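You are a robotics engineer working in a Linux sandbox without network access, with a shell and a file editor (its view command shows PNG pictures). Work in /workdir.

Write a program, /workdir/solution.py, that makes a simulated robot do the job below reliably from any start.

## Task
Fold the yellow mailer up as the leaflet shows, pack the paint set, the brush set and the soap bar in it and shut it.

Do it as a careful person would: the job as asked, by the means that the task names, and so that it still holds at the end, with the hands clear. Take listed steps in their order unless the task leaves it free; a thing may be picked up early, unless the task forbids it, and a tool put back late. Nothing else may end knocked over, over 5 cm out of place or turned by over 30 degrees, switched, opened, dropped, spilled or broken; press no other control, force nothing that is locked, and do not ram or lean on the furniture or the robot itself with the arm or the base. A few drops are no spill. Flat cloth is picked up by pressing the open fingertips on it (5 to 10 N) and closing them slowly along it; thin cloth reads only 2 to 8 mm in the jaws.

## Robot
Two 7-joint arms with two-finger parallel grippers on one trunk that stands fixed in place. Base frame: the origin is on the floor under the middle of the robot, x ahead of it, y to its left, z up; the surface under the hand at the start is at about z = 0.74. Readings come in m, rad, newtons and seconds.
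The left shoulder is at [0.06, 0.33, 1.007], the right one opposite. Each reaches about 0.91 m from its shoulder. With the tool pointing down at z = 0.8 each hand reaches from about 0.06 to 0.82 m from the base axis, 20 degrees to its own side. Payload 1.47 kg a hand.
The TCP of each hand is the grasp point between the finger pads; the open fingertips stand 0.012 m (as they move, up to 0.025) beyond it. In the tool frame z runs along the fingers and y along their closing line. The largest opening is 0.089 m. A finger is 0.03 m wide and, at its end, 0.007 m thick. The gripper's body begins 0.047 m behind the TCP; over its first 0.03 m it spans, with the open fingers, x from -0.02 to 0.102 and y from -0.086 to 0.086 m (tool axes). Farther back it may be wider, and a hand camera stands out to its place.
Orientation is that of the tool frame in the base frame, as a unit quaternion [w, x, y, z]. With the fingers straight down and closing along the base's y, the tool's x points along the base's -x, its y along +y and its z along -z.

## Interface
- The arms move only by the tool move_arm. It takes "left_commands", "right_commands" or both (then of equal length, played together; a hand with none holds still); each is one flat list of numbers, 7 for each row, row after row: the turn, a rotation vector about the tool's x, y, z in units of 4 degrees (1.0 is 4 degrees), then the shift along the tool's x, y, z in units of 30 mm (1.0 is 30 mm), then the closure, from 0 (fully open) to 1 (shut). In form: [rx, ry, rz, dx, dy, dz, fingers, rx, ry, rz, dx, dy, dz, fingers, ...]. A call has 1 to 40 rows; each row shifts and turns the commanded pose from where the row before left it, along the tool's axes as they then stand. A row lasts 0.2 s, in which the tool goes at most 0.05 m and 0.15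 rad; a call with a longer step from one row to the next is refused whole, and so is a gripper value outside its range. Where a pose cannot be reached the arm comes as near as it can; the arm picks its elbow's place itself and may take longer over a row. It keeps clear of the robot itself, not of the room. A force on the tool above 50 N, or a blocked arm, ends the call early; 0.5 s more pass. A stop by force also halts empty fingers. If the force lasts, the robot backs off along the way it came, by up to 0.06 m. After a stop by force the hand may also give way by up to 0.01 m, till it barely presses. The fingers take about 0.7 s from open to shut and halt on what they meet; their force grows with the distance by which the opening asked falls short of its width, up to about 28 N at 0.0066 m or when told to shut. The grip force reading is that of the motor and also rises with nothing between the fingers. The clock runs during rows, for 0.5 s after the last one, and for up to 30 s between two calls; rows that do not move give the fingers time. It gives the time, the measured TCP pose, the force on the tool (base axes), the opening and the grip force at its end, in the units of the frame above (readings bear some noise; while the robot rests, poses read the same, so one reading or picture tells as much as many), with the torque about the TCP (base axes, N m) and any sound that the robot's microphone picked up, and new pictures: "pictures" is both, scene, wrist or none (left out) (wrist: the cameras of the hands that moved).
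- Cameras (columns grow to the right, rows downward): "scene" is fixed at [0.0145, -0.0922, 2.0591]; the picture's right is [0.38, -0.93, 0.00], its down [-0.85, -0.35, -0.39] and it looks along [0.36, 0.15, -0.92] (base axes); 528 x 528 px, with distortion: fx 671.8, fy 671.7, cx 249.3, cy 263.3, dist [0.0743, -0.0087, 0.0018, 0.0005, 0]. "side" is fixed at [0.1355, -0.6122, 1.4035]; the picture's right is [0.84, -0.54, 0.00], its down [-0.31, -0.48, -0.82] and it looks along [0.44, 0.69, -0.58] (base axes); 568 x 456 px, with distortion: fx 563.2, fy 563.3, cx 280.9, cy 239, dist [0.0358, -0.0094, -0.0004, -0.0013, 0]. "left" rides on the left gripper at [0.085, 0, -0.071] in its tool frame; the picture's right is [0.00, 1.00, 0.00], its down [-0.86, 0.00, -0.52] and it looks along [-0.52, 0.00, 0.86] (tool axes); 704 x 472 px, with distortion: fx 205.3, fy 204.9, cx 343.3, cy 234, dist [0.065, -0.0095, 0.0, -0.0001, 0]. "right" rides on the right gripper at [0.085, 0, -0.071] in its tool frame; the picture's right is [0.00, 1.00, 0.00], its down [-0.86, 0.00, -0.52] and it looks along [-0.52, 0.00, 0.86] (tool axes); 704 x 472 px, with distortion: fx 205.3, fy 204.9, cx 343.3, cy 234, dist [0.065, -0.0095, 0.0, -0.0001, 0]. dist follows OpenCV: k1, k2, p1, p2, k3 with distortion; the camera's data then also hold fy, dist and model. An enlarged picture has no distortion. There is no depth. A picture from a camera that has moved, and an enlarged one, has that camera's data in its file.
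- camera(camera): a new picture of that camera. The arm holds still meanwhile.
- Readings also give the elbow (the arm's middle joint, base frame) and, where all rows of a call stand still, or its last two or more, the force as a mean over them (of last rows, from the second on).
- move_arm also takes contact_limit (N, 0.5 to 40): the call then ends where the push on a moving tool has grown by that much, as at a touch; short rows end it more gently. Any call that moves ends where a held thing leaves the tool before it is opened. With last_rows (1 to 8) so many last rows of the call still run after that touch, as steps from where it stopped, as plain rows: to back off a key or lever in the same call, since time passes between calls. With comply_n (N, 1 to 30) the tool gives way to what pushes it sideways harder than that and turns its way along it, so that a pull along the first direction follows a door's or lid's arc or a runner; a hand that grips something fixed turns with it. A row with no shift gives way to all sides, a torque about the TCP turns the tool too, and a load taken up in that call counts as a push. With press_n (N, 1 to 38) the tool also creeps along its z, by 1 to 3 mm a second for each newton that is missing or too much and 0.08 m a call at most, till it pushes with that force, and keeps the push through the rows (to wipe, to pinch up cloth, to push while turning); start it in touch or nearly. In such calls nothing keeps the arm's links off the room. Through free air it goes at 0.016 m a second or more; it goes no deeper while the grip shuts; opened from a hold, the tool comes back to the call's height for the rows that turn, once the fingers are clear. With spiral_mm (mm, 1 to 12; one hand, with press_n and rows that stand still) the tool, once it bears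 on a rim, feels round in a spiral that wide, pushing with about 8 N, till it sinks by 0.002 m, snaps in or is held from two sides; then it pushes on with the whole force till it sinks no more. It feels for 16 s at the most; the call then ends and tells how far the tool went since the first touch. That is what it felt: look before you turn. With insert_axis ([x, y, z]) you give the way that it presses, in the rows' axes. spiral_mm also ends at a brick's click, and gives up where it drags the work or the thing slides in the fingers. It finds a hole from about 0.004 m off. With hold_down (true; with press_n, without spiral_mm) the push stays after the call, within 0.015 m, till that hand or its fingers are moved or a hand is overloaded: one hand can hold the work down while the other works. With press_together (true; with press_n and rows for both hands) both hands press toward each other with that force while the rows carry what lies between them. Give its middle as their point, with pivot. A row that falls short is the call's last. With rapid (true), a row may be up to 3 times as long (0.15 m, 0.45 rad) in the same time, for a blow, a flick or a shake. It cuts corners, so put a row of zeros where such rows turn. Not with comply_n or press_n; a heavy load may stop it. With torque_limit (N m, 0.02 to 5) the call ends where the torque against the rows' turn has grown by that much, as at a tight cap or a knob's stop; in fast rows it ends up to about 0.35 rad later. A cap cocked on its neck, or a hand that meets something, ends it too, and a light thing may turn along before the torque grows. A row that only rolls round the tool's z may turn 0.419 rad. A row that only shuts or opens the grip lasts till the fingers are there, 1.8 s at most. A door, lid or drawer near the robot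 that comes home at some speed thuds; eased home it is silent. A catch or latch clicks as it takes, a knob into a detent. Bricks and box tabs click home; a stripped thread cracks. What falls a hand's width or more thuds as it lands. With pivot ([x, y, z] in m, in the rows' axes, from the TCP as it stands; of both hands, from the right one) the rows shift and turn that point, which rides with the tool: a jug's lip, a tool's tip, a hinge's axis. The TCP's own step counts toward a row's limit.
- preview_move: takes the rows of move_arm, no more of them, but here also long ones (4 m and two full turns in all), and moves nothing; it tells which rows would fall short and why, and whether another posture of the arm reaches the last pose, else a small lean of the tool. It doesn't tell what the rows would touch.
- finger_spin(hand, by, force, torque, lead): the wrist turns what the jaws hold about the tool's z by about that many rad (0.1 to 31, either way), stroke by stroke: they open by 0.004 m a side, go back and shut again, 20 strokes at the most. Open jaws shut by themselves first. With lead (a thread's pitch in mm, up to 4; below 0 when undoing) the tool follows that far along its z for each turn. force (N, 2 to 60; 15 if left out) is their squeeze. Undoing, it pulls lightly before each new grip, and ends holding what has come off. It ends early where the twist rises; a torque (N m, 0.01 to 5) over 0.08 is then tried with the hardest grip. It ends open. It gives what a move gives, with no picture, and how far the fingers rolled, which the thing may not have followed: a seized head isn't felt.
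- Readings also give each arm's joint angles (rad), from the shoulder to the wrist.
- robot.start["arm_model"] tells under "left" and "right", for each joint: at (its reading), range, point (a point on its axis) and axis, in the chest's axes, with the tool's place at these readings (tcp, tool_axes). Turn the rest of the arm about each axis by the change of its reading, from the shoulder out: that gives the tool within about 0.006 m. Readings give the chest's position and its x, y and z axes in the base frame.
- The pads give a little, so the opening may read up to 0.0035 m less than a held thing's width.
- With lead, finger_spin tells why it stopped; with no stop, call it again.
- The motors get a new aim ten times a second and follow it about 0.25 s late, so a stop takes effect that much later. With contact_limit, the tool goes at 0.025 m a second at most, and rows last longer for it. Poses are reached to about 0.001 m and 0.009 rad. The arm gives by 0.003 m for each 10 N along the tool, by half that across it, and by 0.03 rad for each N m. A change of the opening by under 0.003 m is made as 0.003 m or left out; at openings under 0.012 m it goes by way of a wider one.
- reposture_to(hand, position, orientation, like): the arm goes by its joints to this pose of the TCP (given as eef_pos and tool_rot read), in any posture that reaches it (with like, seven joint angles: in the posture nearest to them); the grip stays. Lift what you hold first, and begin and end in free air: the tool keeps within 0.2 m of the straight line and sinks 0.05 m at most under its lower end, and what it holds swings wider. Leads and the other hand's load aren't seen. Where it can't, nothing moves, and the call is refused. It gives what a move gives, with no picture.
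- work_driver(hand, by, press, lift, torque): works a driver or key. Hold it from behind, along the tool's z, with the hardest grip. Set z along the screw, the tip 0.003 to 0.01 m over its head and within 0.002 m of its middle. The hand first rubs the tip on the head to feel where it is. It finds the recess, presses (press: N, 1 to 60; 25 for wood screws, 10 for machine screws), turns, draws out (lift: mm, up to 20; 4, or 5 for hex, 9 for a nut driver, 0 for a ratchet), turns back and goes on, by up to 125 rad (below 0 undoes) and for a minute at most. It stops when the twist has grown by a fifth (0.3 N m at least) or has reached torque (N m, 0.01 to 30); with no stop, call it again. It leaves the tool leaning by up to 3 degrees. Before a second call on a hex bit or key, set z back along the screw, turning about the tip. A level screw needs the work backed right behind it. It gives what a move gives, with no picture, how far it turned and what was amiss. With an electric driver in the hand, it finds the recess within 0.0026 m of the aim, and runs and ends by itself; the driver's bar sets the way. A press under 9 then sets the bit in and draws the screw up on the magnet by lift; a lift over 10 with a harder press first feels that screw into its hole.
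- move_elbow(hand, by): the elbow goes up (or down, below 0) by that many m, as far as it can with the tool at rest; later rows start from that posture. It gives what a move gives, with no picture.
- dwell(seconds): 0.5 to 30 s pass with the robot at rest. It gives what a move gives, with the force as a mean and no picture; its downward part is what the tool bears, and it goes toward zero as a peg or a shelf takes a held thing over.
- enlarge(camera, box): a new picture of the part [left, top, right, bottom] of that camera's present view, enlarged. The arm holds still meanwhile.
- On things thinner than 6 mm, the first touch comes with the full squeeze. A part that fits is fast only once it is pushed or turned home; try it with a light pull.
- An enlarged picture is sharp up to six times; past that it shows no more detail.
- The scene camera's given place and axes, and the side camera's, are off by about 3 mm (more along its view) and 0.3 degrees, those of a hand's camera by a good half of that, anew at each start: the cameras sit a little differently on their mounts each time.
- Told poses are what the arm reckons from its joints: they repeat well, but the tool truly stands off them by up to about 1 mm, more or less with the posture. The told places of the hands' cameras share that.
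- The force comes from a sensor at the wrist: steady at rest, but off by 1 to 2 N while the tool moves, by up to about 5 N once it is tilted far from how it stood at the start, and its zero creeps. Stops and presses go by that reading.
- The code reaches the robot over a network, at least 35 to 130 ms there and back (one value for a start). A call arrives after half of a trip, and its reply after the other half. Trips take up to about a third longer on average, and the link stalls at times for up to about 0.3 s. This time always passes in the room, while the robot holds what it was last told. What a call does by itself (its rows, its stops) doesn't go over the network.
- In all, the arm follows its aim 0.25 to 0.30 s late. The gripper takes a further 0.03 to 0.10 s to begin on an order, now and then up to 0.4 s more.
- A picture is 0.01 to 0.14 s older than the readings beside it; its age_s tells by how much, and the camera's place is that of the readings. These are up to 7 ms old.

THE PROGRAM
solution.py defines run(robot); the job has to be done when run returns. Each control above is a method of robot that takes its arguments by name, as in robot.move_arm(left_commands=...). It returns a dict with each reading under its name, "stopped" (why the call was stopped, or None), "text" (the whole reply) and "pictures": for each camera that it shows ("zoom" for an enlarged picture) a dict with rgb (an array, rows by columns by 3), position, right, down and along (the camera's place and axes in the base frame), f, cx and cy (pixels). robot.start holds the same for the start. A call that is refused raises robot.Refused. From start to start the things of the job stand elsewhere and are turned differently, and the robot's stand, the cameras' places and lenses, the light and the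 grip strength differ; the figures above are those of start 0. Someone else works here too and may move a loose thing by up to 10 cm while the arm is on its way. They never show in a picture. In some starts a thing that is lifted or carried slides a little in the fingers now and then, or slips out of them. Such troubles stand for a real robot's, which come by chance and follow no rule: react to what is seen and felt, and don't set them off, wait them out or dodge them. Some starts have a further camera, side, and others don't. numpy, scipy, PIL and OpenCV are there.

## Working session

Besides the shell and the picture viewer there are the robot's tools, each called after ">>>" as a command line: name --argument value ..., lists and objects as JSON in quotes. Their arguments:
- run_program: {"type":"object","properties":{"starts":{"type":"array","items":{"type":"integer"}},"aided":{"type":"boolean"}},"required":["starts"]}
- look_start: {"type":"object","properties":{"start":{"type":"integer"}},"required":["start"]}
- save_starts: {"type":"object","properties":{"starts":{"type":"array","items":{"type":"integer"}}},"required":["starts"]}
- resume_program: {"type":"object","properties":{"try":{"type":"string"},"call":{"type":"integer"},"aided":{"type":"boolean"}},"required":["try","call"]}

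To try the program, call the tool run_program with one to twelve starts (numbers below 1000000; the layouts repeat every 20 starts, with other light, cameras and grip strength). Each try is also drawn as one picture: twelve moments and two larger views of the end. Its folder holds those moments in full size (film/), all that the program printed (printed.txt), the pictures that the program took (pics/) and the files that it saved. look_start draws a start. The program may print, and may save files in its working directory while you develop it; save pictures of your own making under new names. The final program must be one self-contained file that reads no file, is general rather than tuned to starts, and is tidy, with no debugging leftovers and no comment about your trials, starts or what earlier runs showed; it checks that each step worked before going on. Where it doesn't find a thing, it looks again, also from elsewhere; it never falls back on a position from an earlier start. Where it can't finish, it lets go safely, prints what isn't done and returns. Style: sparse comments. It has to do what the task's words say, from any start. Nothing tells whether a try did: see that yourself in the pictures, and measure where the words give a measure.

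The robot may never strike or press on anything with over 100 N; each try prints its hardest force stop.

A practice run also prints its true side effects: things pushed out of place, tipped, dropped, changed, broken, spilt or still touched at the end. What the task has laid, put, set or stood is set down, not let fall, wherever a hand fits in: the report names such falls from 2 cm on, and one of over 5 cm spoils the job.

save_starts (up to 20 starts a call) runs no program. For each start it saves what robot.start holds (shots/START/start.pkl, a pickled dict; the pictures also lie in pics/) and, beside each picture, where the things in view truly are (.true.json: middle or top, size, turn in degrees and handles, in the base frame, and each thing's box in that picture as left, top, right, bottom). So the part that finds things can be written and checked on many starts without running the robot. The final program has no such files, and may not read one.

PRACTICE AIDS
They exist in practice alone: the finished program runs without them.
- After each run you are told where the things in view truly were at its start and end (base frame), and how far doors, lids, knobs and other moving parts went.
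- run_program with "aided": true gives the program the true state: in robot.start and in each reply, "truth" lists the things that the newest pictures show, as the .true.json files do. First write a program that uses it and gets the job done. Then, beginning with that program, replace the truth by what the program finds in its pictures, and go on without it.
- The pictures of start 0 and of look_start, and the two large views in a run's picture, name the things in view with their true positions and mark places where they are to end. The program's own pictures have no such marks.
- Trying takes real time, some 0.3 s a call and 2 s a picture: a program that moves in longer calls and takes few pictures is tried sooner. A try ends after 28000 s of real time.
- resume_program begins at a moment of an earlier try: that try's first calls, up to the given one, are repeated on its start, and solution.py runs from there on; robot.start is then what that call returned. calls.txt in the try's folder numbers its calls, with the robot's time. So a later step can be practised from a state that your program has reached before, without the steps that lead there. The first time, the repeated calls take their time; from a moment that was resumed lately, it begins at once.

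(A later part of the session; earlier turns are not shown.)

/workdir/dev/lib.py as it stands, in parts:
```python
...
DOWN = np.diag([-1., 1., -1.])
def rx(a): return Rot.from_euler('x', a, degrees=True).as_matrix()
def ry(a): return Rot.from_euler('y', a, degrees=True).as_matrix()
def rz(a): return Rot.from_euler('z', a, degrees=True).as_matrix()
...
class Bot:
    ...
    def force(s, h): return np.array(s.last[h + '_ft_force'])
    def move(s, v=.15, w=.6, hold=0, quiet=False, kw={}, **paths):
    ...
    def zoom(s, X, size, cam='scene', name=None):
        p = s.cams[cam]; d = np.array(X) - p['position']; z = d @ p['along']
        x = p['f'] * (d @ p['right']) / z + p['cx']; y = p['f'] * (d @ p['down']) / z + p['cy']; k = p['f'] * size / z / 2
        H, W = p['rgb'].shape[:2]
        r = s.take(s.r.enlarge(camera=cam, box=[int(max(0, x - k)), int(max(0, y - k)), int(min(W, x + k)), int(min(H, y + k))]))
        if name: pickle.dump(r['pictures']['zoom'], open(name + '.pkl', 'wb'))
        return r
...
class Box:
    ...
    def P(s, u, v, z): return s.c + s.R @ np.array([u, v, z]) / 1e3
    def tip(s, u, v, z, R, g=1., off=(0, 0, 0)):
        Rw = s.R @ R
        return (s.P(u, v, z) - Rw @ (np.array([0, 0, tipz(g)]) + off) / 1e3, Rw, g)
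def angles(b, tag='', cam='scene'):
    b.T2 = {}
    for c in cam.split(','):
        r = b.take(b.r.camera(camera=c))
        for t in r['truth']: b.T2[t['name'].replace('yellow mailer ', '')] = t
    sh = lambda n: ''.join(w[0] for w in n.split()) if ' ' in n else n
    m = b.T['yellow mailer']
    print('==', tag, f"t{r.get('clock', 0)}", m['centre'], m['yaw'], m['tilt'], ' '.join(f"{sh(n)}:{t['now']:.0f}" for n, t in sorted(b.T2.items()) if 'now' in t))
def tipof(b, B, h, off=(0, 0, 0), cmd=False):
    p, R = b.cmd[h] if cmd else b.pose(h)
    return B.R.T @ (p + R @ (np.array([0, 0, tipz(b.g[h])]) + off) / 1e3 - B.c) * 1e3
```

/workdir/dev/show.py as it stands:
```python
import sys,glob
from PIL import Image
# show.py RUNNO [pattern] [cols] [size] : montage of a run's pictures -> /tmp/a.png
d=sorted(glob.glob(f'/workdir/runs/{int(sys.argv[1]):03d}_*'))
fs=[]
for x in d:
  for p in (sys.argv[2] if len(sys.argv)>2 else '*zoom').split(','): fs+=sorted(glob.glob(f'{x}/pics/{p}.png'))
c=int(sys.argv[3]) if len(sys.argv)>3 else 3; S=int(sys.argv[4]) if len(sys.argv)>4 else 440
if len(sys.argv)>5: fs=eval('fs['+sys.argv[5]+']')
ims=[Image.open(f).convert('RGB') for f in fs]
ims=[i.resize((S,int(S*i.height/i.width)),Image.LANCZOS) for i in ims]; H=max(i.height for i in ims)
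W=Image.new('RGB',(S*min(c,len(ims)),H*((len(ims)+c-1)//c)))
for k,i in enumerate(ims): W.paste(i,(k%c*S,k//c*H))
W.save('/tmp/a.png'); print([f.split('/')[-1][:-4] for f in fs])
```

>>> run_program --starts '[2]' --aided true

```text
start 2: the program ran to its end; ended at 12 s after 14 calls; force stops 0; side effects: kit box is still touched; picture: runs/006_start2/film.png
truly, at the start (base frame, m): yellow mailer middle [0.526, 0.121, 0.741], turned -83.0 degrees; paint set middle [0.699, 0.333, 0.749], turned 50.0 degrees; yellow mailer inside top [0.53, 0.122, 0.743], turned -83.0 degrees; brush set middle [0.651, -0.304, 0.748], turned 147.0 degrees; soap bar middle [0.726, 0.465, 0.749], turned -40.0 degrees; yellow mailer left inner wall middle [0.504, 0.314, 0.741], turned to 0.0 degrees (shut 90.0, open 0.0); yellow mailer left wall top middle [0.508, 0.28, 0.741], turned to 0.0 degrees (shut 90.0, open 0.0); yellow mailer left outer wall middle [0.512, 0.245, 0.741], turned to 0.0 degrees (shut 90.0, open 0.0); yellow mailer left back ear middle [0.604, 0.248, 0.741], turned to 0.0 degrees (shut 90.0, open 0.0); yellow mailer left front ear middle [0.422, 0.227, 0.741], turned to -0.0 degrees (shut 90.0, open 0.0); yellow mailer right front ear middle [0.448, -0.006, 0.741], turned to -0.0 degrees (shut 90.0, open 0.0); yellow mailer front wall middle [0.434, 0.111, 0.741], turned to 0.0 degrees (shut 90.0, open 0.0); yellow mailer right outer wall middle [0.54, -0.003, 0.741], turned to 0.0 degrees (shut 90.0, open 0.0); yellow mailer right wall top middle [0.544, -0.038, 0.741], turned to 0.0 degrees (shut 90.0, open 0.0); yellow mailer left lid wing middle [0.698, 0.247, 0.741], turned to 0.0 degrees (shut 90.0, open 0.0); yellow mailer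 right inner wall middle [0.548, -0.072, 0.741], turned to 0.0 degrees (shut 90.0, open 0.0)
truly, at the end (base frame, m): yellow mailer middle [0.528, 0.121, 0.741], turned -83.0 degrees; paint set middle [0.699, 0.333, 0.749], turned 50.0 degrees; yellow mailer inside top [0.532, 0.122, 0.743], turned -83.0 degrees; brush set middle [0.651, -0.304, 0.748], turned 147.0 degrees; soap bar middle [0.726, 0.465, 0.749], turned -40.0 degrees; yellow mailer left outer wall middle [0.512, 0.245, 0.742], turned to 0.0 degrees (shut 90.0, open 0.0); yellow mailer left back ear middle [0.604, 0.249, 0.742], turned to 0.0 degrees (shut 90.0, open 0.0); yellow mailer left wall top middle [0.508, 0.28, 0.742], turned to -0.0 degrees (shut 90.0, open 0.0); yellow mailer front wall middle [0.436, 0.109, 0.742], turned to 0.3 degrees (shut 90.0, open 0.0); yellow mailer back wall middle [0.62, 0.133, 0.741], turned to -0.0 degrees (shut 90.0, open 0.0); yellow mailer right front ear middle [0.452, -0.007, 0.742], turned to 0.0 degrees (shut 90.0, open 0.0); yellow mailer left inner wall middle [0.504, 0.314, 0.742], turned to -0.0 degrees (shut 90.0, open 0.0); yellow mailer left front ear middle [0.422, 0.226, 0.742], turned to 0.0 degrees (shut 90.0, open 0.0); yellow mailer left lid wing middle [0.699, 0.249, 0.742], turned to 0.0 degrees (shut 90.0, open 0.0); yellow mailer lid middle [0.711, 0.144, 0.741], turned to 0.0 degrees (shut 90.0, open 0.0); yellow mailer right outer wall middle [0.544, -0.003, 0.742], turned to 0.0 degrees (shut 90.0, open 0.0)
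truly, parts that move: yellow mailer left inner wall turns from 90 (shut) to 0 (open) degrees: 0 at the start, 0 to 0 on the way, -0 at the end; yellow mailer left wall top turns from 90 (shut) to 0 (open) degrees: 0 at the start, 0 to 0 on the way, -0 at the end; yellow mailer left outer wall turns from 90 (shut) to 0 (open) degrees: 0 at the start, 0 to 0 on the way, 0 at the end; yellow mailer left back ear turns from 90 (shut) to 0 (open) degrees: 0 at the start, 0 to 0 on the way, 0 at the end; yellow mailer left front ear turns from 90 (shut) to 0 (open) degrees: -0 at the start, -0 to -0 on the way, 0 at the end; yellow mailer right front ear turns from 90 (shut) to 0 (open) degrees: -0 at the start, -0 to -0 on the way, 0 at the end; yellow mailer front wall turns from 90 (shut) to 0 (open) degrees: 0 at the start, 0 to 0.3 on the way, 0.3 at the end; yellow mailer right outer wall turns from 90 (shut) to 0 (open) degrees: 0 at the start, 0 to 0 on the way, 0 at the end
6.5030559448817025
  t5.0 left p[0.5515 0.2109 0.7653] err[ 0.5941 -0.6409  6.2771] ea0.3 F[-3.6  0.5 10.6] gap0.0 
  t5.0 right p[0.3891 0.0659 0.7634] err[0.6497 0.8383 0.1249] ea0.2 F[0.  0.1 0.4] gap0.0 
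  t6.5 right p[0.393  0.0665 0.7635] err[-11.3474  -0.3738   0.2249] ea0.2 F[-0.3 -0.1  0. ] gap0.0 stopped in row 5 (right hand): the force on the tool changed by as much as was asked; the commanded pose now lies on the row's line, as far along as the tool got
[-123.368   -39.1529   -0.8067]
  t7.4 right p[0.3947 0.0645 0.7628] err[ 0.4552 -1.2222 -0.4751] ea0.3 F[-1.4 -1.   0.9] gap0.0 
  t9.1 right p[0.3961 0.065  0.7786] err[-0.1987 -0.9564 -0.3772] ea0.5 F[-0.3  0.2 -0.1] gap0.0 
== 15 t0 [0.528, 0.121, 0.741] -83.0 0 bw:-0 fw:0 lbe:0 lfe:0 liw:-0 llw:0 low:0 lwt:-0 lid:0 rfe:0 row:0
  t10.7 right p[0.4024 0.066  0.7931] err[ 0.0796 -0.6428 -0.5092] ea0.3 F[ 0.   0.4 -0.2] gap0.0 
== 30 t0 [0.528, 0.121, 0.741] -83.0 0 bw:-0 fw:0 lbe:0 lfe:0 liw:-0 llw:0 low:0 lwt:-0 lid:0 rfe:0 row:0
  t12.0 right p[0.3817 0.063  0.7938] err[ 0.2046 -1.2689 -0.4751] ea0.3 F[-0.1  0.1  0.2] gap0.0 
== rel t0 [0.528, 0.121, 0.741] -83.0 0 bw:-0 fw:0 lbe:0 lfe:0 liw:-0 llw:0 low:0 lwt:-0 lid:0 rfe:0 row:0
```

```bash
cd /workdir; python3 dev/show.py 6
```

```text
['007_zoom', '012_zoom', '015_zoom']
```

View /tmp/a.png

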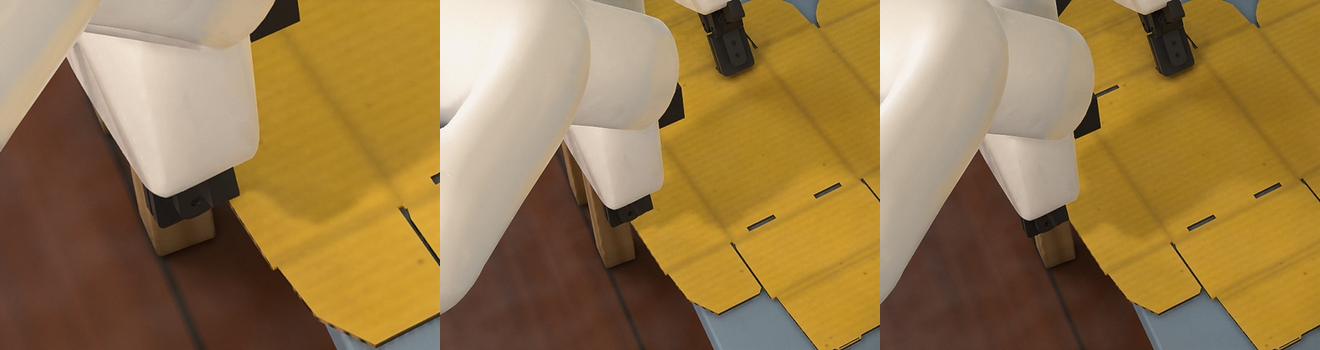

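```bash
cd /workdir; dev/mk <<'E'
def run(robot):
    b=Bot(robot); b.cams=robot.start['pictures']; B=Box(b); print(B.a)
    RL=ry(15)@rx(-35)@DOWN
    o=(-15,0,0)
    R45=ry(-45)@DOWN
    b.move(left=B.tip(25,75,60,RL), right=B.tip(-135,-30,60,R45,off=o),quiet=1)
    b.move(left=B.tip(25,75,12,RL), right=B.tip(-135,-30,-6,R45,off=o),quiet=1)
    b.move(left=B.tip(25,75,2,RL),right=B.tip(-116,-30,-6,R45,off=o),v=.03)
    def edge(a,r=50):
        R=ry(-45+min(a,90)/2)@DOWN
        return B.tip(-61.5-r*np.cos(np.radians(a)),-30,r*np.sin(np.radians(a)),R,off=o)
    b.move(right=[edge(0,55),edge(5,53)],v=.03)
    last=5
    for A in (20,40,60,90):
        b.move(right=[edge(a) for a in range(last,A+1,5)],v=.05,hold=3)
        angles(b,f'{A}')
        last=max(5,A-40)
        b.move(right=[edge(a) for a in range(A,last-1,-5)],v=.05,hold=3)
        angles(b,f'back to {last}')
    b.move(right=[edge(a) for a in range(last,4,-5)],v=.05,hold=3)
    angles(b,'rel'); b.zoom(B.P(-80,0,0),.3,'side')
    b.r.dwell(seconds=20);angles(b,'rel')
E
```

```text
(no output)
```

>>> run_program --starts '[2]' --aided true

```text
start 2: the program ran to its end; ended at 54 s after 25 calls; force stops 0; side effects: kit box is still touched; kit box front is still touched; picture: runs/007_start2/film.png
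truly, at the start (base frame, m): yellow mailer middle [0.526, 0.121, 0.741], turned -83.0 degrees; paint set middle [0.699, 0.333, 0.749], turned 50.0 degrees; yellow mailer inside top [0.53, 0.122, 0.743], turned -83.0 degrees; brush set middle [0.651, -0.304, 0.748], turned 147.0 degrees; soap bar middle [0.726, 0.465, 0.749], turned -40.0 degrees; yellow mailer left inner wall middle [0.504, 0.314, 0.741], turned to 0.0 degrees (shut 90.0, open 0.0); yellow mailer left wall top middle [0.508, 0.28, 0.741], turned to 0.0 degrees (shut 90.0, open 0.0); yellow mailer left outer wall middle [0.512, 0.245, 0.741], turned to 0.0 degrees (shut 90.0, open 0.0); yellow mailer left back ear middle [0.604, 0.248, 0.741], turned to 0.0 degrees (shut 90.0, open 0.0); yellow mailer left front ear middle [0.422, 0.227, 0.741], turned to -0.0 degrees (shut 90.0, open 0.0); yellow mailer right front ear middle [0.448, -0.006, 0.741], turned to -0.0 degrees (shut 90.0, open 0.0); yellow mailer front wall middle [0.434, 0.111, 0.741], turned to 0.0 degrees (shut 90.0, open 0.0); yellow mailer right outer wall middle [0.54, -0.003, 0.741], turned to 0.0 degrees (shut 90.0, open 0.0); yellow mailer right wall top middle [0.544, -0.038, 0.741], turned to 0.0 degrees (shut 90.0, open 0.0); yellow mailer left lid wing middle [0.698, 0.247, 0.741], turned to 0.0 degrees (shut 90.0, open 0.0); yellow mailer right inner wall middle [0.548, -0.072, 0.741], turned to 0.0 degrees (shut 90.0, open 0.0)
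truly, at the end (base frame, m): yellow mailer middle [0.536, 0.119, 0.741], turned -78.0 degrees; paint set middle [0.698, 0.34, 0.749], turned 47.0 degrees; yellow mailer inside top [0.54, 0.12, 0.743], turned -78.0 degrees; brush set middle [0.651, -0.304, 0.748], turned 147.0 degrees; soap bar middle [0.726, 0.465, 0.749], turned -40.0 degrees; yellow mailer left outer wall middle [0.511, 0.242, 0.742], turned to 0.5 degrees (shut 90.0, open 0.0); yellow mailer front wall middle [0.446, 0.1, 0.741], turned to -0.0 degrees (shut 90.0, open 0.0); yellow mailer left back ear middle [0.602, 0.253, 0.742], turned to 0.3 degrees (shut 90.0, open 0.0); yellow mailer left wall top middle [0.504, 0.276, 0.742], turned to -0.0 degrees (shut 90.0, open 0.0); yellow mailer left inner wall middle [0.497, 0.309, 0.742], turned to -0.0 degrees (shut 90.0, open 0.0); yellow mailer back wall middle [0.628, 0.138, 0.741], turned to -0.0 degrees (shut 90.0, open 0.0); yellow mailer right front ear middle [0.471, -0.014, 0.742], turned to -0.0 degrees (shut 90.0, open 0.0); yellow mailer left front ear middle [0.423, 0.215, 0.742], turned to 0.0 degrees (shut 90.0, open 0.0); yellow mailer left lid wing middle [0.696, 0.26, 0.742], turned to 0.3 degrees (shut 90.0, open 0.0); yellow mailer lid middle [0.717, 0.157, 0.742], turned to 0.0 degrees (shut 90.0, open 0.0); yellow mailer right outer wall middle [0.562, -0.003, 0.742], turned to 0.0 degrees (shut 90.0, open 0.0)
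truly, parts that move: yellow mailer left inner wall turns from 90 (shut) to 0 (open) degrees: 0 at the start, 0 to 0 on the way, -0 at the end; yellow mailer left wall top turns from 90 (shut) to 0 (open) degrees: 0 at the start, 0 to 0 on the way, -0 at the end; yellow mailer left outer wall turns from 90 (shut) to 0 (open) degrees: 0 at the start, 0 to 1.8 on the way, 0.5 at the end; yellow mailer left back ear turns from 90 (shut) to 0 (open) degrees: 0 at the start, 0 to 0.3 on the way, 0.3 at the end; yellow mailer left front ear turns from 90 (shut) to 0 (open) degrees: -0 at the start, -0 to -0 on the way, 0 at the end; yellow mailer right front ear turns from 90 (shut) to 0 (open) degrees: -0 at the start, -0 to -0 on the way, -0 at the end; yellow mailer front wall turns from 90 (shut) to 0 (open) degrees: 0 at the start, 0 to 11.6 on the way, -0 at the end; yellow mailer right outer wall turns from 90 (shut) to 0 (open) degrees: 0 at the start, 0 to 0 on the way, 0 at the end
6.5030559448817025
  t5.3 left p[0.5465 0.2127 0.767 ] err[ 0.6185 -0.0658  5.7925] ea0.6 F[-1.8  0.6 10.4] gap0.0 
  t5.3 right p[0.3857 0.0752 0.7402] err[-0.851   0.29   -0.3585] ea0.2 F[ 0.2  0.4 -0.4] gap0.0 
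  t6.7 right p[0.3872 0.0747 0.7515] err[-1.3523 -0.4381 -0.8829] ea0.3 F[-0.9 -1.3 -2.1] gap0.0 
  t8.7 right p[0.3937 0.0748 0.7666] err[-1.8688 -1.1379 -1.7824] ea0.2 F[-2.9 -1.7 -1.5] gap0.0 
== 20 t0 [0.532, 0.119, 0.746] -81.0 5 bw:5 fw:8 lbe:0 lfe:0 liw:-0 llw:0 low:1 lwt:-0 lid:-0 rfe:0 row:-0
  t10.8 right p[0.3909 0.0763 0.7514] err[-0.6216  0.8234 -0.7214] ea0.3 F[ 0.9  0.3 -0.2] gap0.0 
== back to 5 t0 [0.532, 0.119, 0.742] -81.0 1 bw:1 fw:6 lbe:0 lfe:0 liw:-0 llw:0 low:1 lwt:-0 lid:-0 rfe:0 row:-0
  t13.6 right p[0.4029 0.0753 0.7854] err[-3.6374 -1.8882 -2.4008] ea0.5 F[-5.2 -4.1 -1.8] gap0.0 
== 40 t0 [0.538, 0.119, 0.75] -78.0 8 bw:8 fw:12 lbe:0 lfe:0 liw:-0 llw:0 low:2 lwt:-0 lid:-0 rfe:0 row:-0
  t16.4 right p[0.3911 0.0756 0.7517] err[-0.4216  0.1234 -0.4214] ea0.4 F[ 0.3 -0.6 -1.6] gap0.0 
== back to 5 t0 [0.537, 0.119, 0.742] -78.0 0 bw:0 fw:4 lbe:0 lfe:0 liw:-0 llw:0 low:1 lwt:-0 lid:-0 rfe:0 row:0
  t20.1 right p[0.4226 0.0793 0.8026] err[-0.2161  0.2562 -0.267 ] ea0.2 F[ 0.   0.5 -0.4] gap0.0 
== 60 t0 [0.537, 0.119, 0.741] -78.0 0 bw:-0 fw:0 lbe:0 lfe:-0 liw:-0 llw:0 low:0 lwt:-0 lid:0 rfe:-0 row:0
  t23.1 right p[0.3953 0.0762 0.7678] err[-0.2688  0.2621 -0.5824] ea0.3 F[1.  0.5 0.3] gap0.0 
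== back to 20 t0 [0.537, 0.119, 0.741] -78.0 0 bw:-0 fw:0 lbe:0 lfe:-0 liw:-0 llw:0 low:0 lwt:-0 lid:0 rfe:-0 row:0
  t27.4 right p[0.4526 0.0825 0.8139] err[-0.7899 -0.0289 -0.3751] ea0.4 F[-0.2  0.1 -0.1] gap0.0 
== 90 t0 [0.537, 0.119, 0.741] -78.0 0 bw:-0 fw:0 lbe:0 lfe:-0 liw:-0 llw:0 low:0 lwt:-0 lid:0 rfe:-0 row:0
  t30.5 right p[0.4136 0.078  0.796 ] err[-0.5069 -0.0511  0.0169] ea0.3 F[ 0.8  0.5 -0.2] gap0.0 
== back to 50 t0 [0.536, 0.119, 0.741] -78.0 0 bw:-0 fw:0 lbe:0 lfe:-0 liw:-0 llw:0 low:0 lwt:-0 lid:0 rfe:-0 row:0
  t33.7 right p[0.3909 0.0757 0.7513] err[-0.6216  0.2234 -0.8214] ea0.3 F[0.8 0.8 0.3] gap0.0 
== rel t0 [0.536, 0.119, 0.742] -78.0 0 bw:-0 fw:-0 lbe:0 lfe:0 liw:-0 llw:0 low:0 lwt:-0 lid:0 rfe:0 row:0
== rel t0 [0.536, 0.119, 0.741] -78.0 0 bw:-0 fw:-0 lbe:0 lfe:0 liw:-0 llw:0 low:0 lwt:-0 lid:0 rfe:-0 row:0
```

```bash
cd /workdir; dev/mk <<'E'
def run(robot):
    b=Bot(robot); b.cams=robot.start['pictures']; B=Box(b); print(B.a)
    RL=ry(25)@rz(180)@DOWN; ol=(-15,0,0)
    RR=rz(-90)@DOWN; o=(0,7,0)
    print(RR)
    b.move(left=[B.tip(60,200,200,rz(90)@DOWN,0),B.tip(60,100,150,RL,0)],quiet=1,w=.7)
    ol=(15,0,0)
    b.move(left=B.tip(20,0,60,RL,0,ol), right=B.tip(-135,-30,60,RR,off=o),quiet=1)
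    b.move(left=B.tip(20,0,12,RL,0,ol), right=B.tip(-135,-30,8,RR,off=o),quiet=1)
    b.move(left=B.tip(20,0,-6,RL,0,ol),right=B.tip(-128,-30,.3,RR,off=o),v=.02)
    b.move(right=B.tip(-112,-30,.3,RR,off=o),v=.01,kw=dict(contact_limit=2))
    t=tipof(b,B,'right',o); print(t)
    r0=-61.5-t[0]-2.5
    def edge(a,r=r0,tl=0): return B.tip(-61.5-r*np.cos(np.radians(a)),-30,.3+r*np.sin(np.radians(a)),ry(-tl)@RR,off=o)
    b.move(right=edge(0),v=.02)
    last=0
    for A in (5,10,15,20,30,40):
        b.move(right=[edge(a) for a in np.arange(last+2.5,A+1,2.5)],v=.05,hold=3); last=A
        angles(b,f'{A}')
    b.zoom(B.P(-80,0,0),.3,'side')
    b.move(right=[edge(40,r0+15),edge(10,r0+15)],v=.05,hold=3)
    angles(b,'rel'); b.zoom(B.P(-80,0,0),.3,'side')
E
```

```text
(no output)
```

>>> run_program --starts '[2]' --aided true

```text
start 2: the program ran to its end; ended at 27 s after 22 calls; force stops 0; side effects: kit box is still touched; picture: runs/008_start2/film.png
truly, at the start (base frame, m): yellow mailer middle [0.526, 0.121, 0.741], turned -83.0 degrees; paint set middle [0.699, 0.333, 0.749], turned 50.0 degrees; yellow mailer inside top [0.53, 0.122, 0.743], turned -83.0 degrees; brush set middle [0.651, -0.304, 0.748], turned 147.0 degrees; soap bar middle [0.726, 0.465, 0.749], turned -40.0 degrees; yellow mailer left inner wall middle [0.504, 0.314, 0.741], turned to 0.0 degrees (shut 90.0, open 0.0); yellow mailer left wall top middle [0.508, 0.28, 0.741], turned to 0.0 degrees (shut 90.0, open 0.0); yellow mailer left outer wall middle [0.512, 0.245, 0.741], turned to 0.0 degrees (shut 90.0, open 0.0); yellow mailer left back ear middle [0.604, 0.248, 0.741], turned to 0.0 degrees (shut 90.0, open 0.0); yellow mailer left front ear middle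 [0.422, 0.227, 0.741], turned to -0.0 degrees (shut 90.0, open 0.0); yellow mailer right front ear middle [0.448, -0.006, 0.741], turned to -0.0 degrees (shut 90.0, open 0.0); yellow mailer front wall middle [0.434, 0.111, 0.741], turned to 0.0 degrees (shut 90.0, open 0.0); yellow mailer right outer wall middle [0.54, -0.003, 0.741], turned to 0.0 degrees (shut 90.0, open 0.0); yellow mailer right wall top middle [0.544, -0.038, 0.741], turned to 0.0 degrees (shut 90.0, open 0.0); yellow mailer left lid wing middle [0.698, 0.247, 0.741], turned to 0.0 degrees (shut 90.0, open 0.0); yellow mailer right inner wall middle [0.548, -0.072, 0.741], turned to 0.0 degrees (shut 90.0, open 0.0)
truly, at the end (base frame, m): yellow mailer middle [0.527, 0.121, 0.741], turned -83.0 degrees; paint set middle [0.699, 0.333, 0.749], turned 50.0 degrees; yellow mailer inside top [0.531, 0.121, 0.743], turned -83.0 degrees; brush set middle [0.651, -0.304, 0.748], turned 147.0 degrees; soap bar middle [0.726, 0.465, 0.749], turned -40.0 degrees; yellow mailer front wall middle [0.435, 0.11, 0.742], turned to 0.0 degrees (shut 90.0, open 0.0); yellow mailer back wall middle [0.62, 0.131, 0.741], turned to -0.0 degrees (shut 90.0, open 0.0); yellow mailer right front ear middle [0.45, -0.007, 0.742], turned to 0.1 degrees (shut 90.0, open 0.0); yellow mailer right outer wall middle [0.542, -0.004, 0.742], turned to 0.0 degrees (shut 90.0, open 0.0); yellow mailer left outer wall middle [0.513, 0.245, 0.742], turned to 0.1 degrees (shut 90.0, open 0.0); yellow mailer right back ear middle [0.632, 0.014, 0.742], turned to 0.0 degrees (shut 90.0, open 0.0); yellow mailer left back ear middle [0.605, 0.248, 0.742], turned to 0.1 degrees (shut 90.0, open 0.0); yellow mailer left front ear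 middle [0.423, 0.227, 0.742], turned to 0.0 degrees (shut 90.0, open 0.0); yellow mailer right wall top middle [0.546, -0.038, 0.742], turned to -0.0 degrees (shut 90.0, open 0.0); yellow mailer left wall top middle [0.509, 0.279, 0.742], turned to -0.0 degrees (shut 90.0, open 0.0); yellow mailer lid middle [0.711, 0.142, 0.741], turned to -0.0 degrees (shut 90.0, open 0.0)
truly, parts that move: yellow mailer left inner wall turns from 90 (shut) to 0 (open) degrees: 0 at the start, 0 to 0 on the way, 0 at the end; yellow mailer left wall top turns from 90 (shut) to 0 (open) degrees: 0 at the start, 0 to 0 on the way, -0 at the end; yellow mailer left outer wall turns from 90 (shut) to 0 (open) degrees: 0 at the start, 0 to 0.1 on the way, 0.1 at the end; yellow mailer left back ear turns from 90 (shut) to 0 (open) degrees: 0 at the start, 0 to 0.1 on the way, 0.1 at the end; yellow mailer left front ear turns from 90 (shut) to 0 (open) degrees: -0 at the start, -0 to -0 on the way, 0 at the end; yellow mailer right front ear turns from 90 (shut) to 0 (open) degrees: -0 at the start, -0 to 0.1 on the way, 0.1 at the end; yellow mailer front wall turns from 90 (shut) to 0 (open) degrees: 0 at the start, -1.1 to 0 on the way, 0 at the end; yellow mailer right outer wall turns from 90 (shut) to 0 (open) degrees: 0 at the start, 0 to 0 on the way, 0 at the end
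6.5030559448817025
[[-0.  1.  0.]
 [ 1.  0.  0.]
 [ 0.  0. -1.]]
  t11.4 left p[0.5388 0.121  0.7598] err[ 1.3756 -1.3023  8.5387] ea0.5 F[-5.8  3.1 19.9] gap0.0893 
  t11.4 right p[0.3952 0.0765 0.7651] err[-0.0663  0.5966  0.5249] ea0.3 F[ 0.  -0.1  0. ] gap0.0 
  t13.0 right p[0.4011 0.0771 0.7659] err[-10.0634  -0.6155   1.3249] ea0.3 F[-0.4  0.   0.5] gap0.0 stopped in row 5 (right hand): the force on the tool changed by as much as was asked; the commanded pose now lies on the row's line, as far along as the tool got
[-122.0721  -29.5124    1.6238]
  t13.8 right p[0.4032 0.0778 0.7665] err[-0.4399  0.9421  1.9249] ea0.2 F[-3.  -0.5  4.7] gap0.0 
  t15.3 right p[0.4041 0.0769 0.7685] err[ 0.2405  0.017  -1.1365] ea0.4 F[-0.2  0.5 -0.1] gap0.0 
== 5 t0 [0.527, 0.121, 0.741] -83.0 0 bw:0 fw:0 lbe:0 lfe:0 low:0 lwt:0 lid:-0 rbe:0 rfe:0 row:0 rwt:0
  t17.0 right p[0.4048 0.0772 0.7737] err[ 0.2835  0.2421 -0.9593] ea0.4 F[-0.2  0.  -0.1] gap0.0 
== 10 t0 [0.527, 0.121, 0.741] -83.0 0 bw:0 fw:0 lbe:0 lfe:0 low:0 lwt:0 lid:-0 rbe:0 rfe:0 row:0 rwt:-0
  t18.6 right p[0.4061 0.0772 0.7791] err[ 0.494   0.1179 -0.5053] ea0.4 F[-0.1  0.2  0. ] gap0.0 
== 15 t0 [0.527, 0.121, 0.741] -83.0 0 bw:0 fw:0 lbe:0 lfe:0 low:0 lwt:0 lid:-0 rbe:0 rfe:0 row:0 rwt:-0
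  t20.3 right p[0.4072 0.0772 0.7832] err[ 0.0804 -0.0546 -1.237 ] ea0.4 F[-0.4  0.3 -0.2] gap0.0 
== 20 t0 [0.527, 0.121, 0.741] -83.0 0 bw:0 fw:0 lbe:0 lfe:0 low:0 lwt:0 lid:-0 rbe:0 rfe:0 row:0 rwt:-0
  t22.3 right p[0.4119 0.0769 0.7929] err[ 0.5299 -0.8391 -0.7112] ea0.4 F[-0.1  0.   0.2] gap0.0 
== 30 t0 [0.527, 0.121, 0.741] -83.0 0 bw:0 fw:0 lbe:0 lfe:0 low:0 lwt:-0 lid:-0 rbe:0 rfe:0 row:0 rwt:-0
  t24.4 right p[0.4173 0.0785 0.8009] err[ 0.1612  0.1033 -1.0032] ea0.4 F[-0.4  0.2  0.2] gap0.0 
== 40 t0 [0.527, 0.121, 0.741] -83.0 0 bw:0 fw:0 lbe:0 lfe:0 low:0 lwt:-0 lid:-0 rbe:0 rfe:0 row:0 rwt:-0
  t26.9 right p[0.3905 0.0755 0.777 ] err[ 0.6606  0.2152 -0.264 ] ea0.4 F[ 0.  -0.3 -0.2] gap0.0 
== rel t0 [0.527, 0.121, 0.741] -83.0 0 bw:-0 fw:0 lbe:0 lfe:0 low:0 lwt:-0 lid:-0 rbe:0 rfe:0 row:0 rwt:-0
```

```bash
cd /workdir
dev/mk <<'E'
def run(robot):
    b=Bot(robot); b.cams=robot.start['pictures']; B=Box(b); print(B.a)
    RL=ry(25)@rz(180)@DOWN
    RR=rz(-90)@DOWN; G=.4; o=(0,-88.7*(1-G)/2,0)
    b.move(left=[B.tip(60,200,200,rz(90)@DOWN,0),B.tip(60,100,150,RL,0)],quiet=1,w=.7)
    ol=(15,0,0)
    R1=ry(-8)@RR
    b.move(left=B.tip(25,0,60,RL,0,ol), right=B.tip(-130,-30,60,R1,G,o),quiet=1)
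    b.move(left=B.tip(25,0,12,RL,0,ol), right=B.tip(-130,-30,8,R1,G,o),quiet=1)
    b.move(left=B.tip(25,0,-6,RL,0,ol),right=B.tip(-128,-30,0,R1,G,o),v=.02)
    b.move(right=B.tip(-112,-30,0,R1,G,o),v=.01,kw=dict(contact_limit=2))
    t=tipof(b,B,'right',o); print(t)
    r0=-61.5-t[0]-2.5
    def edge(a,r=r0,tl=8): return B.tip(-61.5-r*np.cos(np.radians(a)),-30,r*np.sin(np.radians(a)),ry(-tl)@RR,G,o)
    b.move(right=edge(0),v=.02)
    last=0
    for A in (5,10,15,20,30,40):
        b.move(right=[edge(a,r0,8+a*.8) for a in np.arange(last+2.5,A+1,2.5)],v=.05,hold=3); last=A
        angles(b,f'{A}')
    b.zoom(B.P(-80,0,0),.3,'side')
E
```

```text
(no output)
```

>>> run_program --starts '[2]' --aided true

```text
start 2: the program ran to its end; ended at 24 s after 19 calls; force stops 0; side effects: kit box is still touched; picture: runs/009_start2/film.png
truly, at the start (base frame, m): yellow mailer middle [0.526, 0.121, 0.741], turned -83.0 degrees; paint set middle [0.699, 0.333, 0.749], turned 50.0 degrees; yellow mailer inside top [0.53, 0.122, 0.743], turned -83.0 degrees; brush set middle [0.651, -0.304, 0.748], turned 147.0 degrees; soap bar middle [0.726, 0.465, 0.749], turned -40.0 degrees; yellow mailer left inner wall middle [0.504, 0.314, 0.741], turned to 0.0 degrees (shut 90.0, open 0.0); yellow mailer left wall top middle [0.508, 0.28, 0.741], turned to 0.0 degrees (shut 90.0, open 0.0); yellow mailer left outer wall middle [0.512, 0.245, 0.741], turned to 0.0 degrees (shut 90.0, open 0.0); yellow mailer left back ear middle [0.604, 0.248, 0.741], turned to 0.0 degrees (shut 90.0, open 0.0); yellow mailer left front ear middle [0.422, 0.227, 0.741], turned to -0.0 degrees (shut 90.0, open 0.0); yellow mailer right front ear middle [0.448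, -0.006, 0.741], turned to -0.0 degrees (shut 90.0, open 0.0); yellow mailer front wall middle [0.434, 0.111, 0.741], turned to 0.0 degrees (shut 90.0, open 0.0); yellow mailer right outer wall middle [0.54, -0.003, 0.741], turned to 0.0 degrees (shut 90.0, open 0.0); yellow mailer right wall top middle [0.544, -0.038, 0.741], turned to 0.0 degrees (shut 90.0, open 0.0); yellow mailer left lid wing middle [0.698, 0.247, 0.741], turned to 0.0 degrees (shut 90.0, open 0.0); yellow mailer right inner wall middle [0.548, -0.072, 0.741], turned to 0.0 degrees (shut 90.0, open 0.0)
truly, at the end (base frame, m): yellow mailer middle [0.529, 0.121, 0.741], turned -83.0 degrees; paint set middle [0.699, 0.333, 0.749], turned 50.0 degrees; yellow mailer inside top [0.533, 0.121, 0.743], turned -83.0 degrees; brush set middle [0.651, -0.304, 0.748], turned 147.0 degrees; soap bar middle [0.726, 0.465, 0.749], turned -40.0 degrees; yellow mailer front wall middle [0.437, 0.11, 0.742], turned to 1.0 degrees (shut 90.0, open 0.0); yellow mailer back wall middle [0.621, 0.132, 0.741], turned to -0.0 degrees (shut 90.0, open 0.0); yellow mailer right front ear middle [0.451, -0.006, 0.742], turned to 0.0 degrees (shut 90.0, open 0.0); yellow mailer left outer wall middle [0.514, 0.245, 0.742], turned to 0.0 degrees (shut 90.0, open 0.0); yellow mailer right outer wall middle [0.543, -0.003, 0.742], turned to 0.0 degrees (shut 90.0, open 0.0); yellow mailer left back ear middle [0.606, 0.248, 0.742], turned to 0.0 degrees (shut 90.0, open 0.0); yellow mailer right back ear middle [0.633, 0.015, 0.742], turned to 0.0 degrees (shut 90.0, open 0.0); yellow mailer left front ear middle [0.424, 0.227, 0.742], turned to 0.0 degrees (shut 90.0, open 0.0); yellow mailer left wall top middle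 [0.51, 0.28, 0.742], turned to -0.0 degrees (shut 90.0, open 0.0); yellow mailer right wall top middle [0.547, -0.038, 0.742], turned to -0.0 degrees (shut 90.0, open 0.0); yellow mailer lid middle [0.712, 0.142, 0.741], turned to 0.0 degrees (shut 90.0, open 0.0)
truly, parts that move: yellow mailer left inner wall turns from 90 (shut) to 0 (open) degrees: 0 at the start, 0 to 0 on the way, 0 at the end; yellow mailer left wall top turns from 90 (shut) to 0 (open) degrees: 0 at the start, 0 to 0 on the way, -0 at the end; yellow mailer left outer wall turns from 90 (shut) to 0 (open) degrees: 0 at the start, 0 to 0 on the way, 0 at the end; yellow mailer left back ear turns from 90 (shut) to 0 (open) degrees: 0 at the start, 0 to 0 on the way, 0 at the end; yellow mailer left front ear turns from 90 (shut) to 0 (open) degrees: -0 at the start, -0 to -0 on the way, 0 at the end; yellow mailer right front ear turns from 90 (shut) to 0 (open) degrees: -0 at the start, -0 to -0 on the way, 0 at the end; yellow mailer front wall turns from 90 (shut) to 0 (open) degrees: 0 at the start, 0 to 3 on the way, 1 at the end; yellow mailer right outer wall turns from 90 (shut) to 0 (open) degrees: 0 at the start, 0 to 0 on the way, 0 at the end
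6.5030559448817025
  t11.4 left p[0.5429 0.1226 0.7598] err[ 0.5077 -0.2685  8.5387] ea0.4 F[-5.2  4.1 18.4] gap0.0893 
  t11.4 right p[0.4252 0.0799 0.7661] err[-0.1509  0.5672  0.5407] ea0.2 F[ 0.1  0.2 -0.2] gap0.0531 
  t12.9 right p[0.4302 0.0802 0.7661] err[-11.0479  -0.9449   0.5407] ea0.2 F[ 0.2  0.1 -0.3] gap0.0531 stopped in row 5 (right hand): the force on the tool changed by as much as was asked; the commanded pose now lies on the row's line, as far along as the tool got
[-123.136   -29.6711    0.5883]
  t13.7 right p[0.4313 0.0803 0.7651] err[-1.3675  0.1332 -0.4593] ea0.2 F[-2.   0.1 -0.1] gap0.0536 
  t15.2 right p[0.4308 0.0799 0.7723] err[-0.2632 -0.0839  0.025 ] ea0.2 F[-0.6  0.4 -0.8] gap0.0531 
== 5 t0 [0.529, 0.121, 0.742] -83.0 0 bw:0 fw:3 lbe:0 lfe:0 low:0 lwt:-0 lid:0 rbe:0 rfe:0 row:0 rwt:-0
  t16.9 right p[0.4295 0.0801 0.7792] err[-0.3007  0.26    0.3807] ea0.1 F[ 0.6  0.6 -0.2] gap0.0531 
== 10 t0 [0.529, 0.121, 0.741] -83.0 0 bw:-0 fw:1 lbe:0 lfe:0 low:0 lwt:-0 lid:0 rbe:0 rfe:0 row:0 rwt:-0
  t18.5 right p[0.4286 0.0803 0.7848] err[-0.2842  0.5645 -0.3463] ea0.1 F[0.6 0.5 0.2] gap0.0531 
== 15 t0 [0.529, 0.121, 0.741] -83.0 0 bw:-0 fw:1 lbe:0 lfe:0 low:0 lwt:-0 lid:0 rbe:0 rfe:0 row:0 rwt:-0
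  t20.2 right p[0.4281 0.0801 0.7912] err[-0.2151  0.4293 -0.0115] ea0.3 F[ 0.5  0.3 -0.4] gap0.0531 
== 20 t0 [0.529, 0.121, 0.741] -83.0 0 bw:-0 fw:1 lbe:0 lfe:0 low:0 lwt:-0 lid:0 rbe:0 rfe:0 row:0 rwt:-0
  t22.2 right p[0.4279 0.0803 0.8018] err[-0.3105  0.6413 -0.5862] ea0.3 F[ 0.8  0.3 -0.3] gap0.0531 
== 30 t0 [0.529, 0.121, 0.741] -83.0 0 bw:-0 fw:1 lbe:0 lfe:0 low:0 lwt:-0 lid:0 rbe:0 rfe:0 row:0 rwt:-0
  t24.3 right p[0.429  0.08   0.8121] err[-0.4418  0.2009  0.0764] ea0.3 F[ 1.2  0.6 -0.5] gap0.0531 
== 40 t0 [0.529, 0.121, 0.741] -83.0 0 bw:-0 fw:1 lbe:0 lfe:0 low:0 lwt:-0 lid:0 rbe:0 rfe:0 row:0 rwt:-0
```

```bash
cd /workdir
cat >> dev/lib.py <<'E'
def bear(b, h, F, F0, n=2):
    for i in range(n):
        e = b.force(h) - F0 - np.array(F)
        b.move(**{h: (b.cmd[h][0] + e * [.0006, .0006, .0004], None)}, v=.03, hold=2, quiet=i < n - 1)
E
dev/mk <<'E'
def run(robot):
    b=Bot(robot); b.cams=robot.start['pictures']; B=Box(b); print(B.a)
    RL=ry(25)@rz(180)@DOWN
    RR=rz(-90)@DOWN; G=.4; o=(0,-88.7*(1-G)/2,0)
    b.move(left=[B.tip(60,200,200,rz(90)@DOWN,0),B.tip(60,100,150,RL,0)],quiet=1,w=.7)
    ol=(15,0,0)
    R1=ry(-8)@RR
    b.move(left=B.tip(25,0,60,RL,0,ol), right=B.tip(-130,-30,60,R1,G,o),quiet=1)
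    b.move(left=B.tip(25,0,12,RL,0,ol), right=B.tip(-130,-30,8,R1,G,o),hold=3)
    F0=b.force('left')
    b.move(left=B.tip(25,0,0,RL,0,ol),right=B.tip(-128,-30,0,R1,G,o),v=.02)
    bear(b,'left',[0,0,12],F0,1);bear(b,'left',[2,0,25],F0,2)
    b.move(right=B.tip(-112,-30,0,R1,G,o),v=.01,kw=dict(contact_limit=2))
    t=tipof(b,B,'right',o); print(t)
    r0=-61.5-t[0]-6
    def edge(a,r=r0,tl=8): return B.tip(-61.5-r*np.cos(np.radians(a)),-30,r*np.sin(np.radians(a)),ry(-tl)@RR,G,o)
    b.move(right=edge(0),v=.02)
    last=0
    for A in (5,10,15,20,30,40):
        b.move(right=[edge(a,r0,8+a*.8) for a in np.arange(last+2.5,A+1,2.5)],v=.05,hold=3); last=A
        angles(b,f'{A}')
    b.zoom(B.P(-80,0,0),.3,'side')
E
```

```text
(no output)
```

>>> run_program --starts '[2]' --aided true

```text
start 2: the program ran to its end; ended at 29 s after 22 calls; force stops 0; side effects: kit box is still touched; picture: runs/010_start2/film.png
truly, at the start (base frame, m): yellow mailer middle [0.526, 0.121, 0.741], turned -83.0 degrees; paint set middle [0.699, 0.333, 0.749], turned 50.0 degrees; yellow mailer inside top [0.53, 0.122, 0.743], turned -83.0 degrees; brush set middle [0.651, -0.304, 0.748], turned 147.0 degrees; soap bar middle [0.726, 0.465, 0.749], turned -40.0 degrees; yellow mailer left inner wall middle [0.504, 0.314, 0.741], turned to 0.0 degrees (shut 90.0, open 0.0); yellow mailer left wall top middle [0.508, 0.28, 0.741], turned to 0.0 degrees (shut 90.0, open 0.0); yellow mailer left outer wall middle [0.512, 0.245, 0.741], turned to 0.0 degrees (shut 90.0, open 0.0); yellow mailer left back ear middle [0.604, 0.248, 0.741], turned to 0.0 degrees (shut 90.0, open 0.0); yellow mailer left front ear middle [0.422, 0.227, 0.741], turned to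 -0.0 degrees (shut 90.0, open 0.0); yellow mailer right front ear middle [0.448, -0.006, 0.741], turned to -0.0 degrees (shut 90.0, open 0.0); yellow mailer front wall middle [0.434, 0.111, 0.741], turned to 0.0 degrees (shut 90.0, open 0.0); yellow mailer right outer wall middle [0.54, -0.003, 0.741], turned to 0.0 degrees (shut 90.0, open 0.0); yellow mailer right wall top middle [0.544, -0.038, 0.741], turned to 0.0 degrees (shut 90.0, open 0.0); yellow mailer left lid wing middle [0.698, 0.247, 0.741], turned to 0.0 degrees (shut 90.0, open 0.0); yellow mailer right inner wall middle [0.548, -0.072, 0.741], turned to 0.0 degrees (shut 90.0, open 0.0)
truly, at the end (base frame, m): yellow mailer middle [0.533, 0.122, 0.741], turned -83.0 degrees; paint set middle [0.699, 0.333, 0.749], turned 50.0 degrees; yellow mailer inside top [0.537, 0.123, 0.743], turned -83.0 degrees; brush set middle [0.651, -0.304, 0.748], turned 147.0 degrees; soap bar middle [0.726, 0.465, 0.749], turned -40.0 degrees; yellow mailer front wall middle [0.441, 0.111, 0.742], turned to 1.2 degrees (shut 90.0, open 0.0); yellow mailer back wall middle [0.625, 0.134, 0.741], turned to -0.0 degrees (shut 90.0, open 0.0); yellow mailer right front ear middle [0.456, -0.006, 0.742], turned to 0.0 degrees (shut 90.0, open 0.0); yellow mailer right outer wall middle [0.548, -0.002, 0.741], turned to -0.0 degrees (shut 90.0, open 0.0); yellow mailer left outer wall middle [0.517, 0.246, 0.742], turned to 0.0 degrees (shut 90.0, open 0.0); yellow mailer right back ear middle [0.638, 0.017, 0.742], turned to 0.0 degrees (shut 90.0, open 0.0); yellow mailer left back ear middle [0.609, 0.25, 0.742], turned to 0.0 degrees (shut 90.0, open 0.0); yellow mailer left front ear middle [0.427, 0.227, 0.742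], turned to 0.0 degrees (shut 90.0, open 0.0); yellow mailer right wall top middle [0.553, -0.036, 0.741], turned to 0.0 degrees (shut 90.0, open 0.0); yellow mailer left wall top middle [0.512, 0.281, 0.742], turned to -0.0 degrees (shut 90.0, open 0.0); yellow mailer lid middle [0.716, 0.146, 0.741], turned to 0.0 degrees (shut 90.0, open 0.0)
truly, parts that move: yellow mailer left inner wall turns from 90 (shut) to 0 (open) degrees: 0 at the start, 0 to 0 on the way, 0 at the end; yellow mailer left wall top turns from 90 (shut) to 0 (open) degrees: 0 at the start, 0 to 0 on the way, -0 at the end; yellow mailer left outer wall turns from 90 (shut) to 0 (open) degrees: 0 at the start, 0 to 0 on the way, 0 at the end; yellow mailer left back ear turns from 90 (shut) to 0 (open) degrees: 0 at the start, 0 to 0 on the way, 0 at the end; yellow mailer left front ear turns from 90 (shut) to 0 (open) degrees: -0 at the start, -0 to -0 on the way, 0 at the end; yellow mailer right front ear turns from 90 (shut) to 0 (open) degrees: -0 at the start, -0 to -0 on the way, 0 at the end; yellow mailer front wall turns from 90 (shut) to 0 (open) degrees: 0 at the start, 0 to 1.2 on the way, 1.2 at the end; yellow mailer right outer wall turns from 90 (shut) to 0 (open) degrees: 0 at the start, 0 to 0 on the way, -0 at the end
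6.5030559448817025
  t10.5 left p[0.5422 0.1232 0.7692] err[-0.1923  0.3315 -0.0613] ea0.2 F[0.3 0.2 0.3] gap0.0887 
  t10.5 right p[0.4231 0.0796 0.7733] err[-0.2637  0.4937 -0.2593] ea0.4 F[0.2 0.2 0.1] gap0.0531 
  t11.7 left p[0.543  0.1231 0.7605] err[0.6077 0.2315 3.2387] ea0.3 F[-1.7  1.4  6.3] gap0.0887 
  t11.7 right p[0.4257 0.0796 0.766 ] err[0.3491 0.2672 0.4407] ea0.2 F[0.2 0.  0.2] gap0.0531 
  t12.9 left p[0.543  0.1231 0.7604] err[ 1.8077 -0.4885  5.5387] ea0.3 F[-1.4  0.6  9.5] gap0.0893 
  t15.5 left p[0.5424 0.1231 0.7599] err[ 5.5277 -2.8285 13.3187] ea1.2 F[ 1.8  0.5 22.5] gap0.0893 
  t17.0 right p[0.4301 0.0803 0.766 ] err[-11.1479  -0.8449   0.4407] ea0.3 F[-0.3  0.2  0.1] gap0.0531 stopped in row 5 (right hand): the force on the tool changed by as much as was asked; the commanded pose now lies on the row's line, as far along as the tool got
[-123.2636  -29.6969    0.5248]
  t18.0 right p[0.4357 0.0809 0.7657] err[-0.3182  0.3513  0.1407] ea0.3 F[-1.9 -0.3  0.1] gap0.0531 
  t19.6 right p[0.4343 0.0803 0.7719] err[-0.1012 -0.0644 -0.081 ] ea0.5 F[0.4 0.1 0.2] gap0.0531 
== 5 t0 [0.533, 0.122, 0.741] -83.0 0 bw:-0 fw:1 lbe:0 lfe:0 low:0 lwt:-0 lid:0 rbe:0 rfe:0 row:0 rwt:0
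  t21.2 right p[0.4334 0.0805 0.7781] err[ 0.2995  0.2839 -0.1337] ea0.3 F[ 0.4  0.6 -0.3] gap0.0531 
== 10 t0 [0.533, 0.122, 0.741] -83.0 0 bw:-0 fw:1 lbe:0 lfe:0 low:0 lwt:-0 lid:0 rbe:0 rfe:0 row:0 rwt:0
  t22.9 right p[0.432  0.0802 0.7841] err[-0.1207  0.0955 -0.1735] ea0.1 F[0.6 0.4 0. ] gap0.0531 
== 15 t0 [0.533, 0.122, 0.741] -83.0 0 bw:-0 fw:1 lbe:0 lfe:0 low:0 lwt:-0 lid:0 rbe:0 rfe:0 row:0 rwt:0
  t24.7 right p[0.4315 0.08   0.7903] err[ 0.0363 -0.0296  0.2419] ea0.2 F[ 0.4  0.6 -0.4] gap0.0531 
== 20 t0 [0.533, 0.122, 0.741] -83.0 0 bw:-0 fw:1 lbe:0 lfe:0 low:0 lwt:-0 lid:0 rbe:0 rfe:0 row:0 rwt:0
  t26.8 right p[0.4311 0.0799 0.8011] err[-0.0124 -0.0895  0.4   ] ea0.2 F[ 1.   0.3 -0.5] gap0.0531 
== 30 t0 [0.533, 0.122, 0.741] -83.0 0 bw:-0 fw:1 lbe:0 lfe:0 low:0 lwt:-0 lid:0 rbe:0 rfe:0 row:-0 rwt:0
  t28.8 right p[0.4323 0.0806 0.8101] err[0.2913 0.5083 0.2441] ea0.4 F[ 1.3  0.5 -0.5] gap0.0531 
== 40 t0 [0.533, 0.122, 0.741] -83.0 0 bw:-0 fw:1 lbe:0 lfe:0 low:0 lwt:-0 lid:0 rbe:0 rfe:0 row:-0 rwt:0
```

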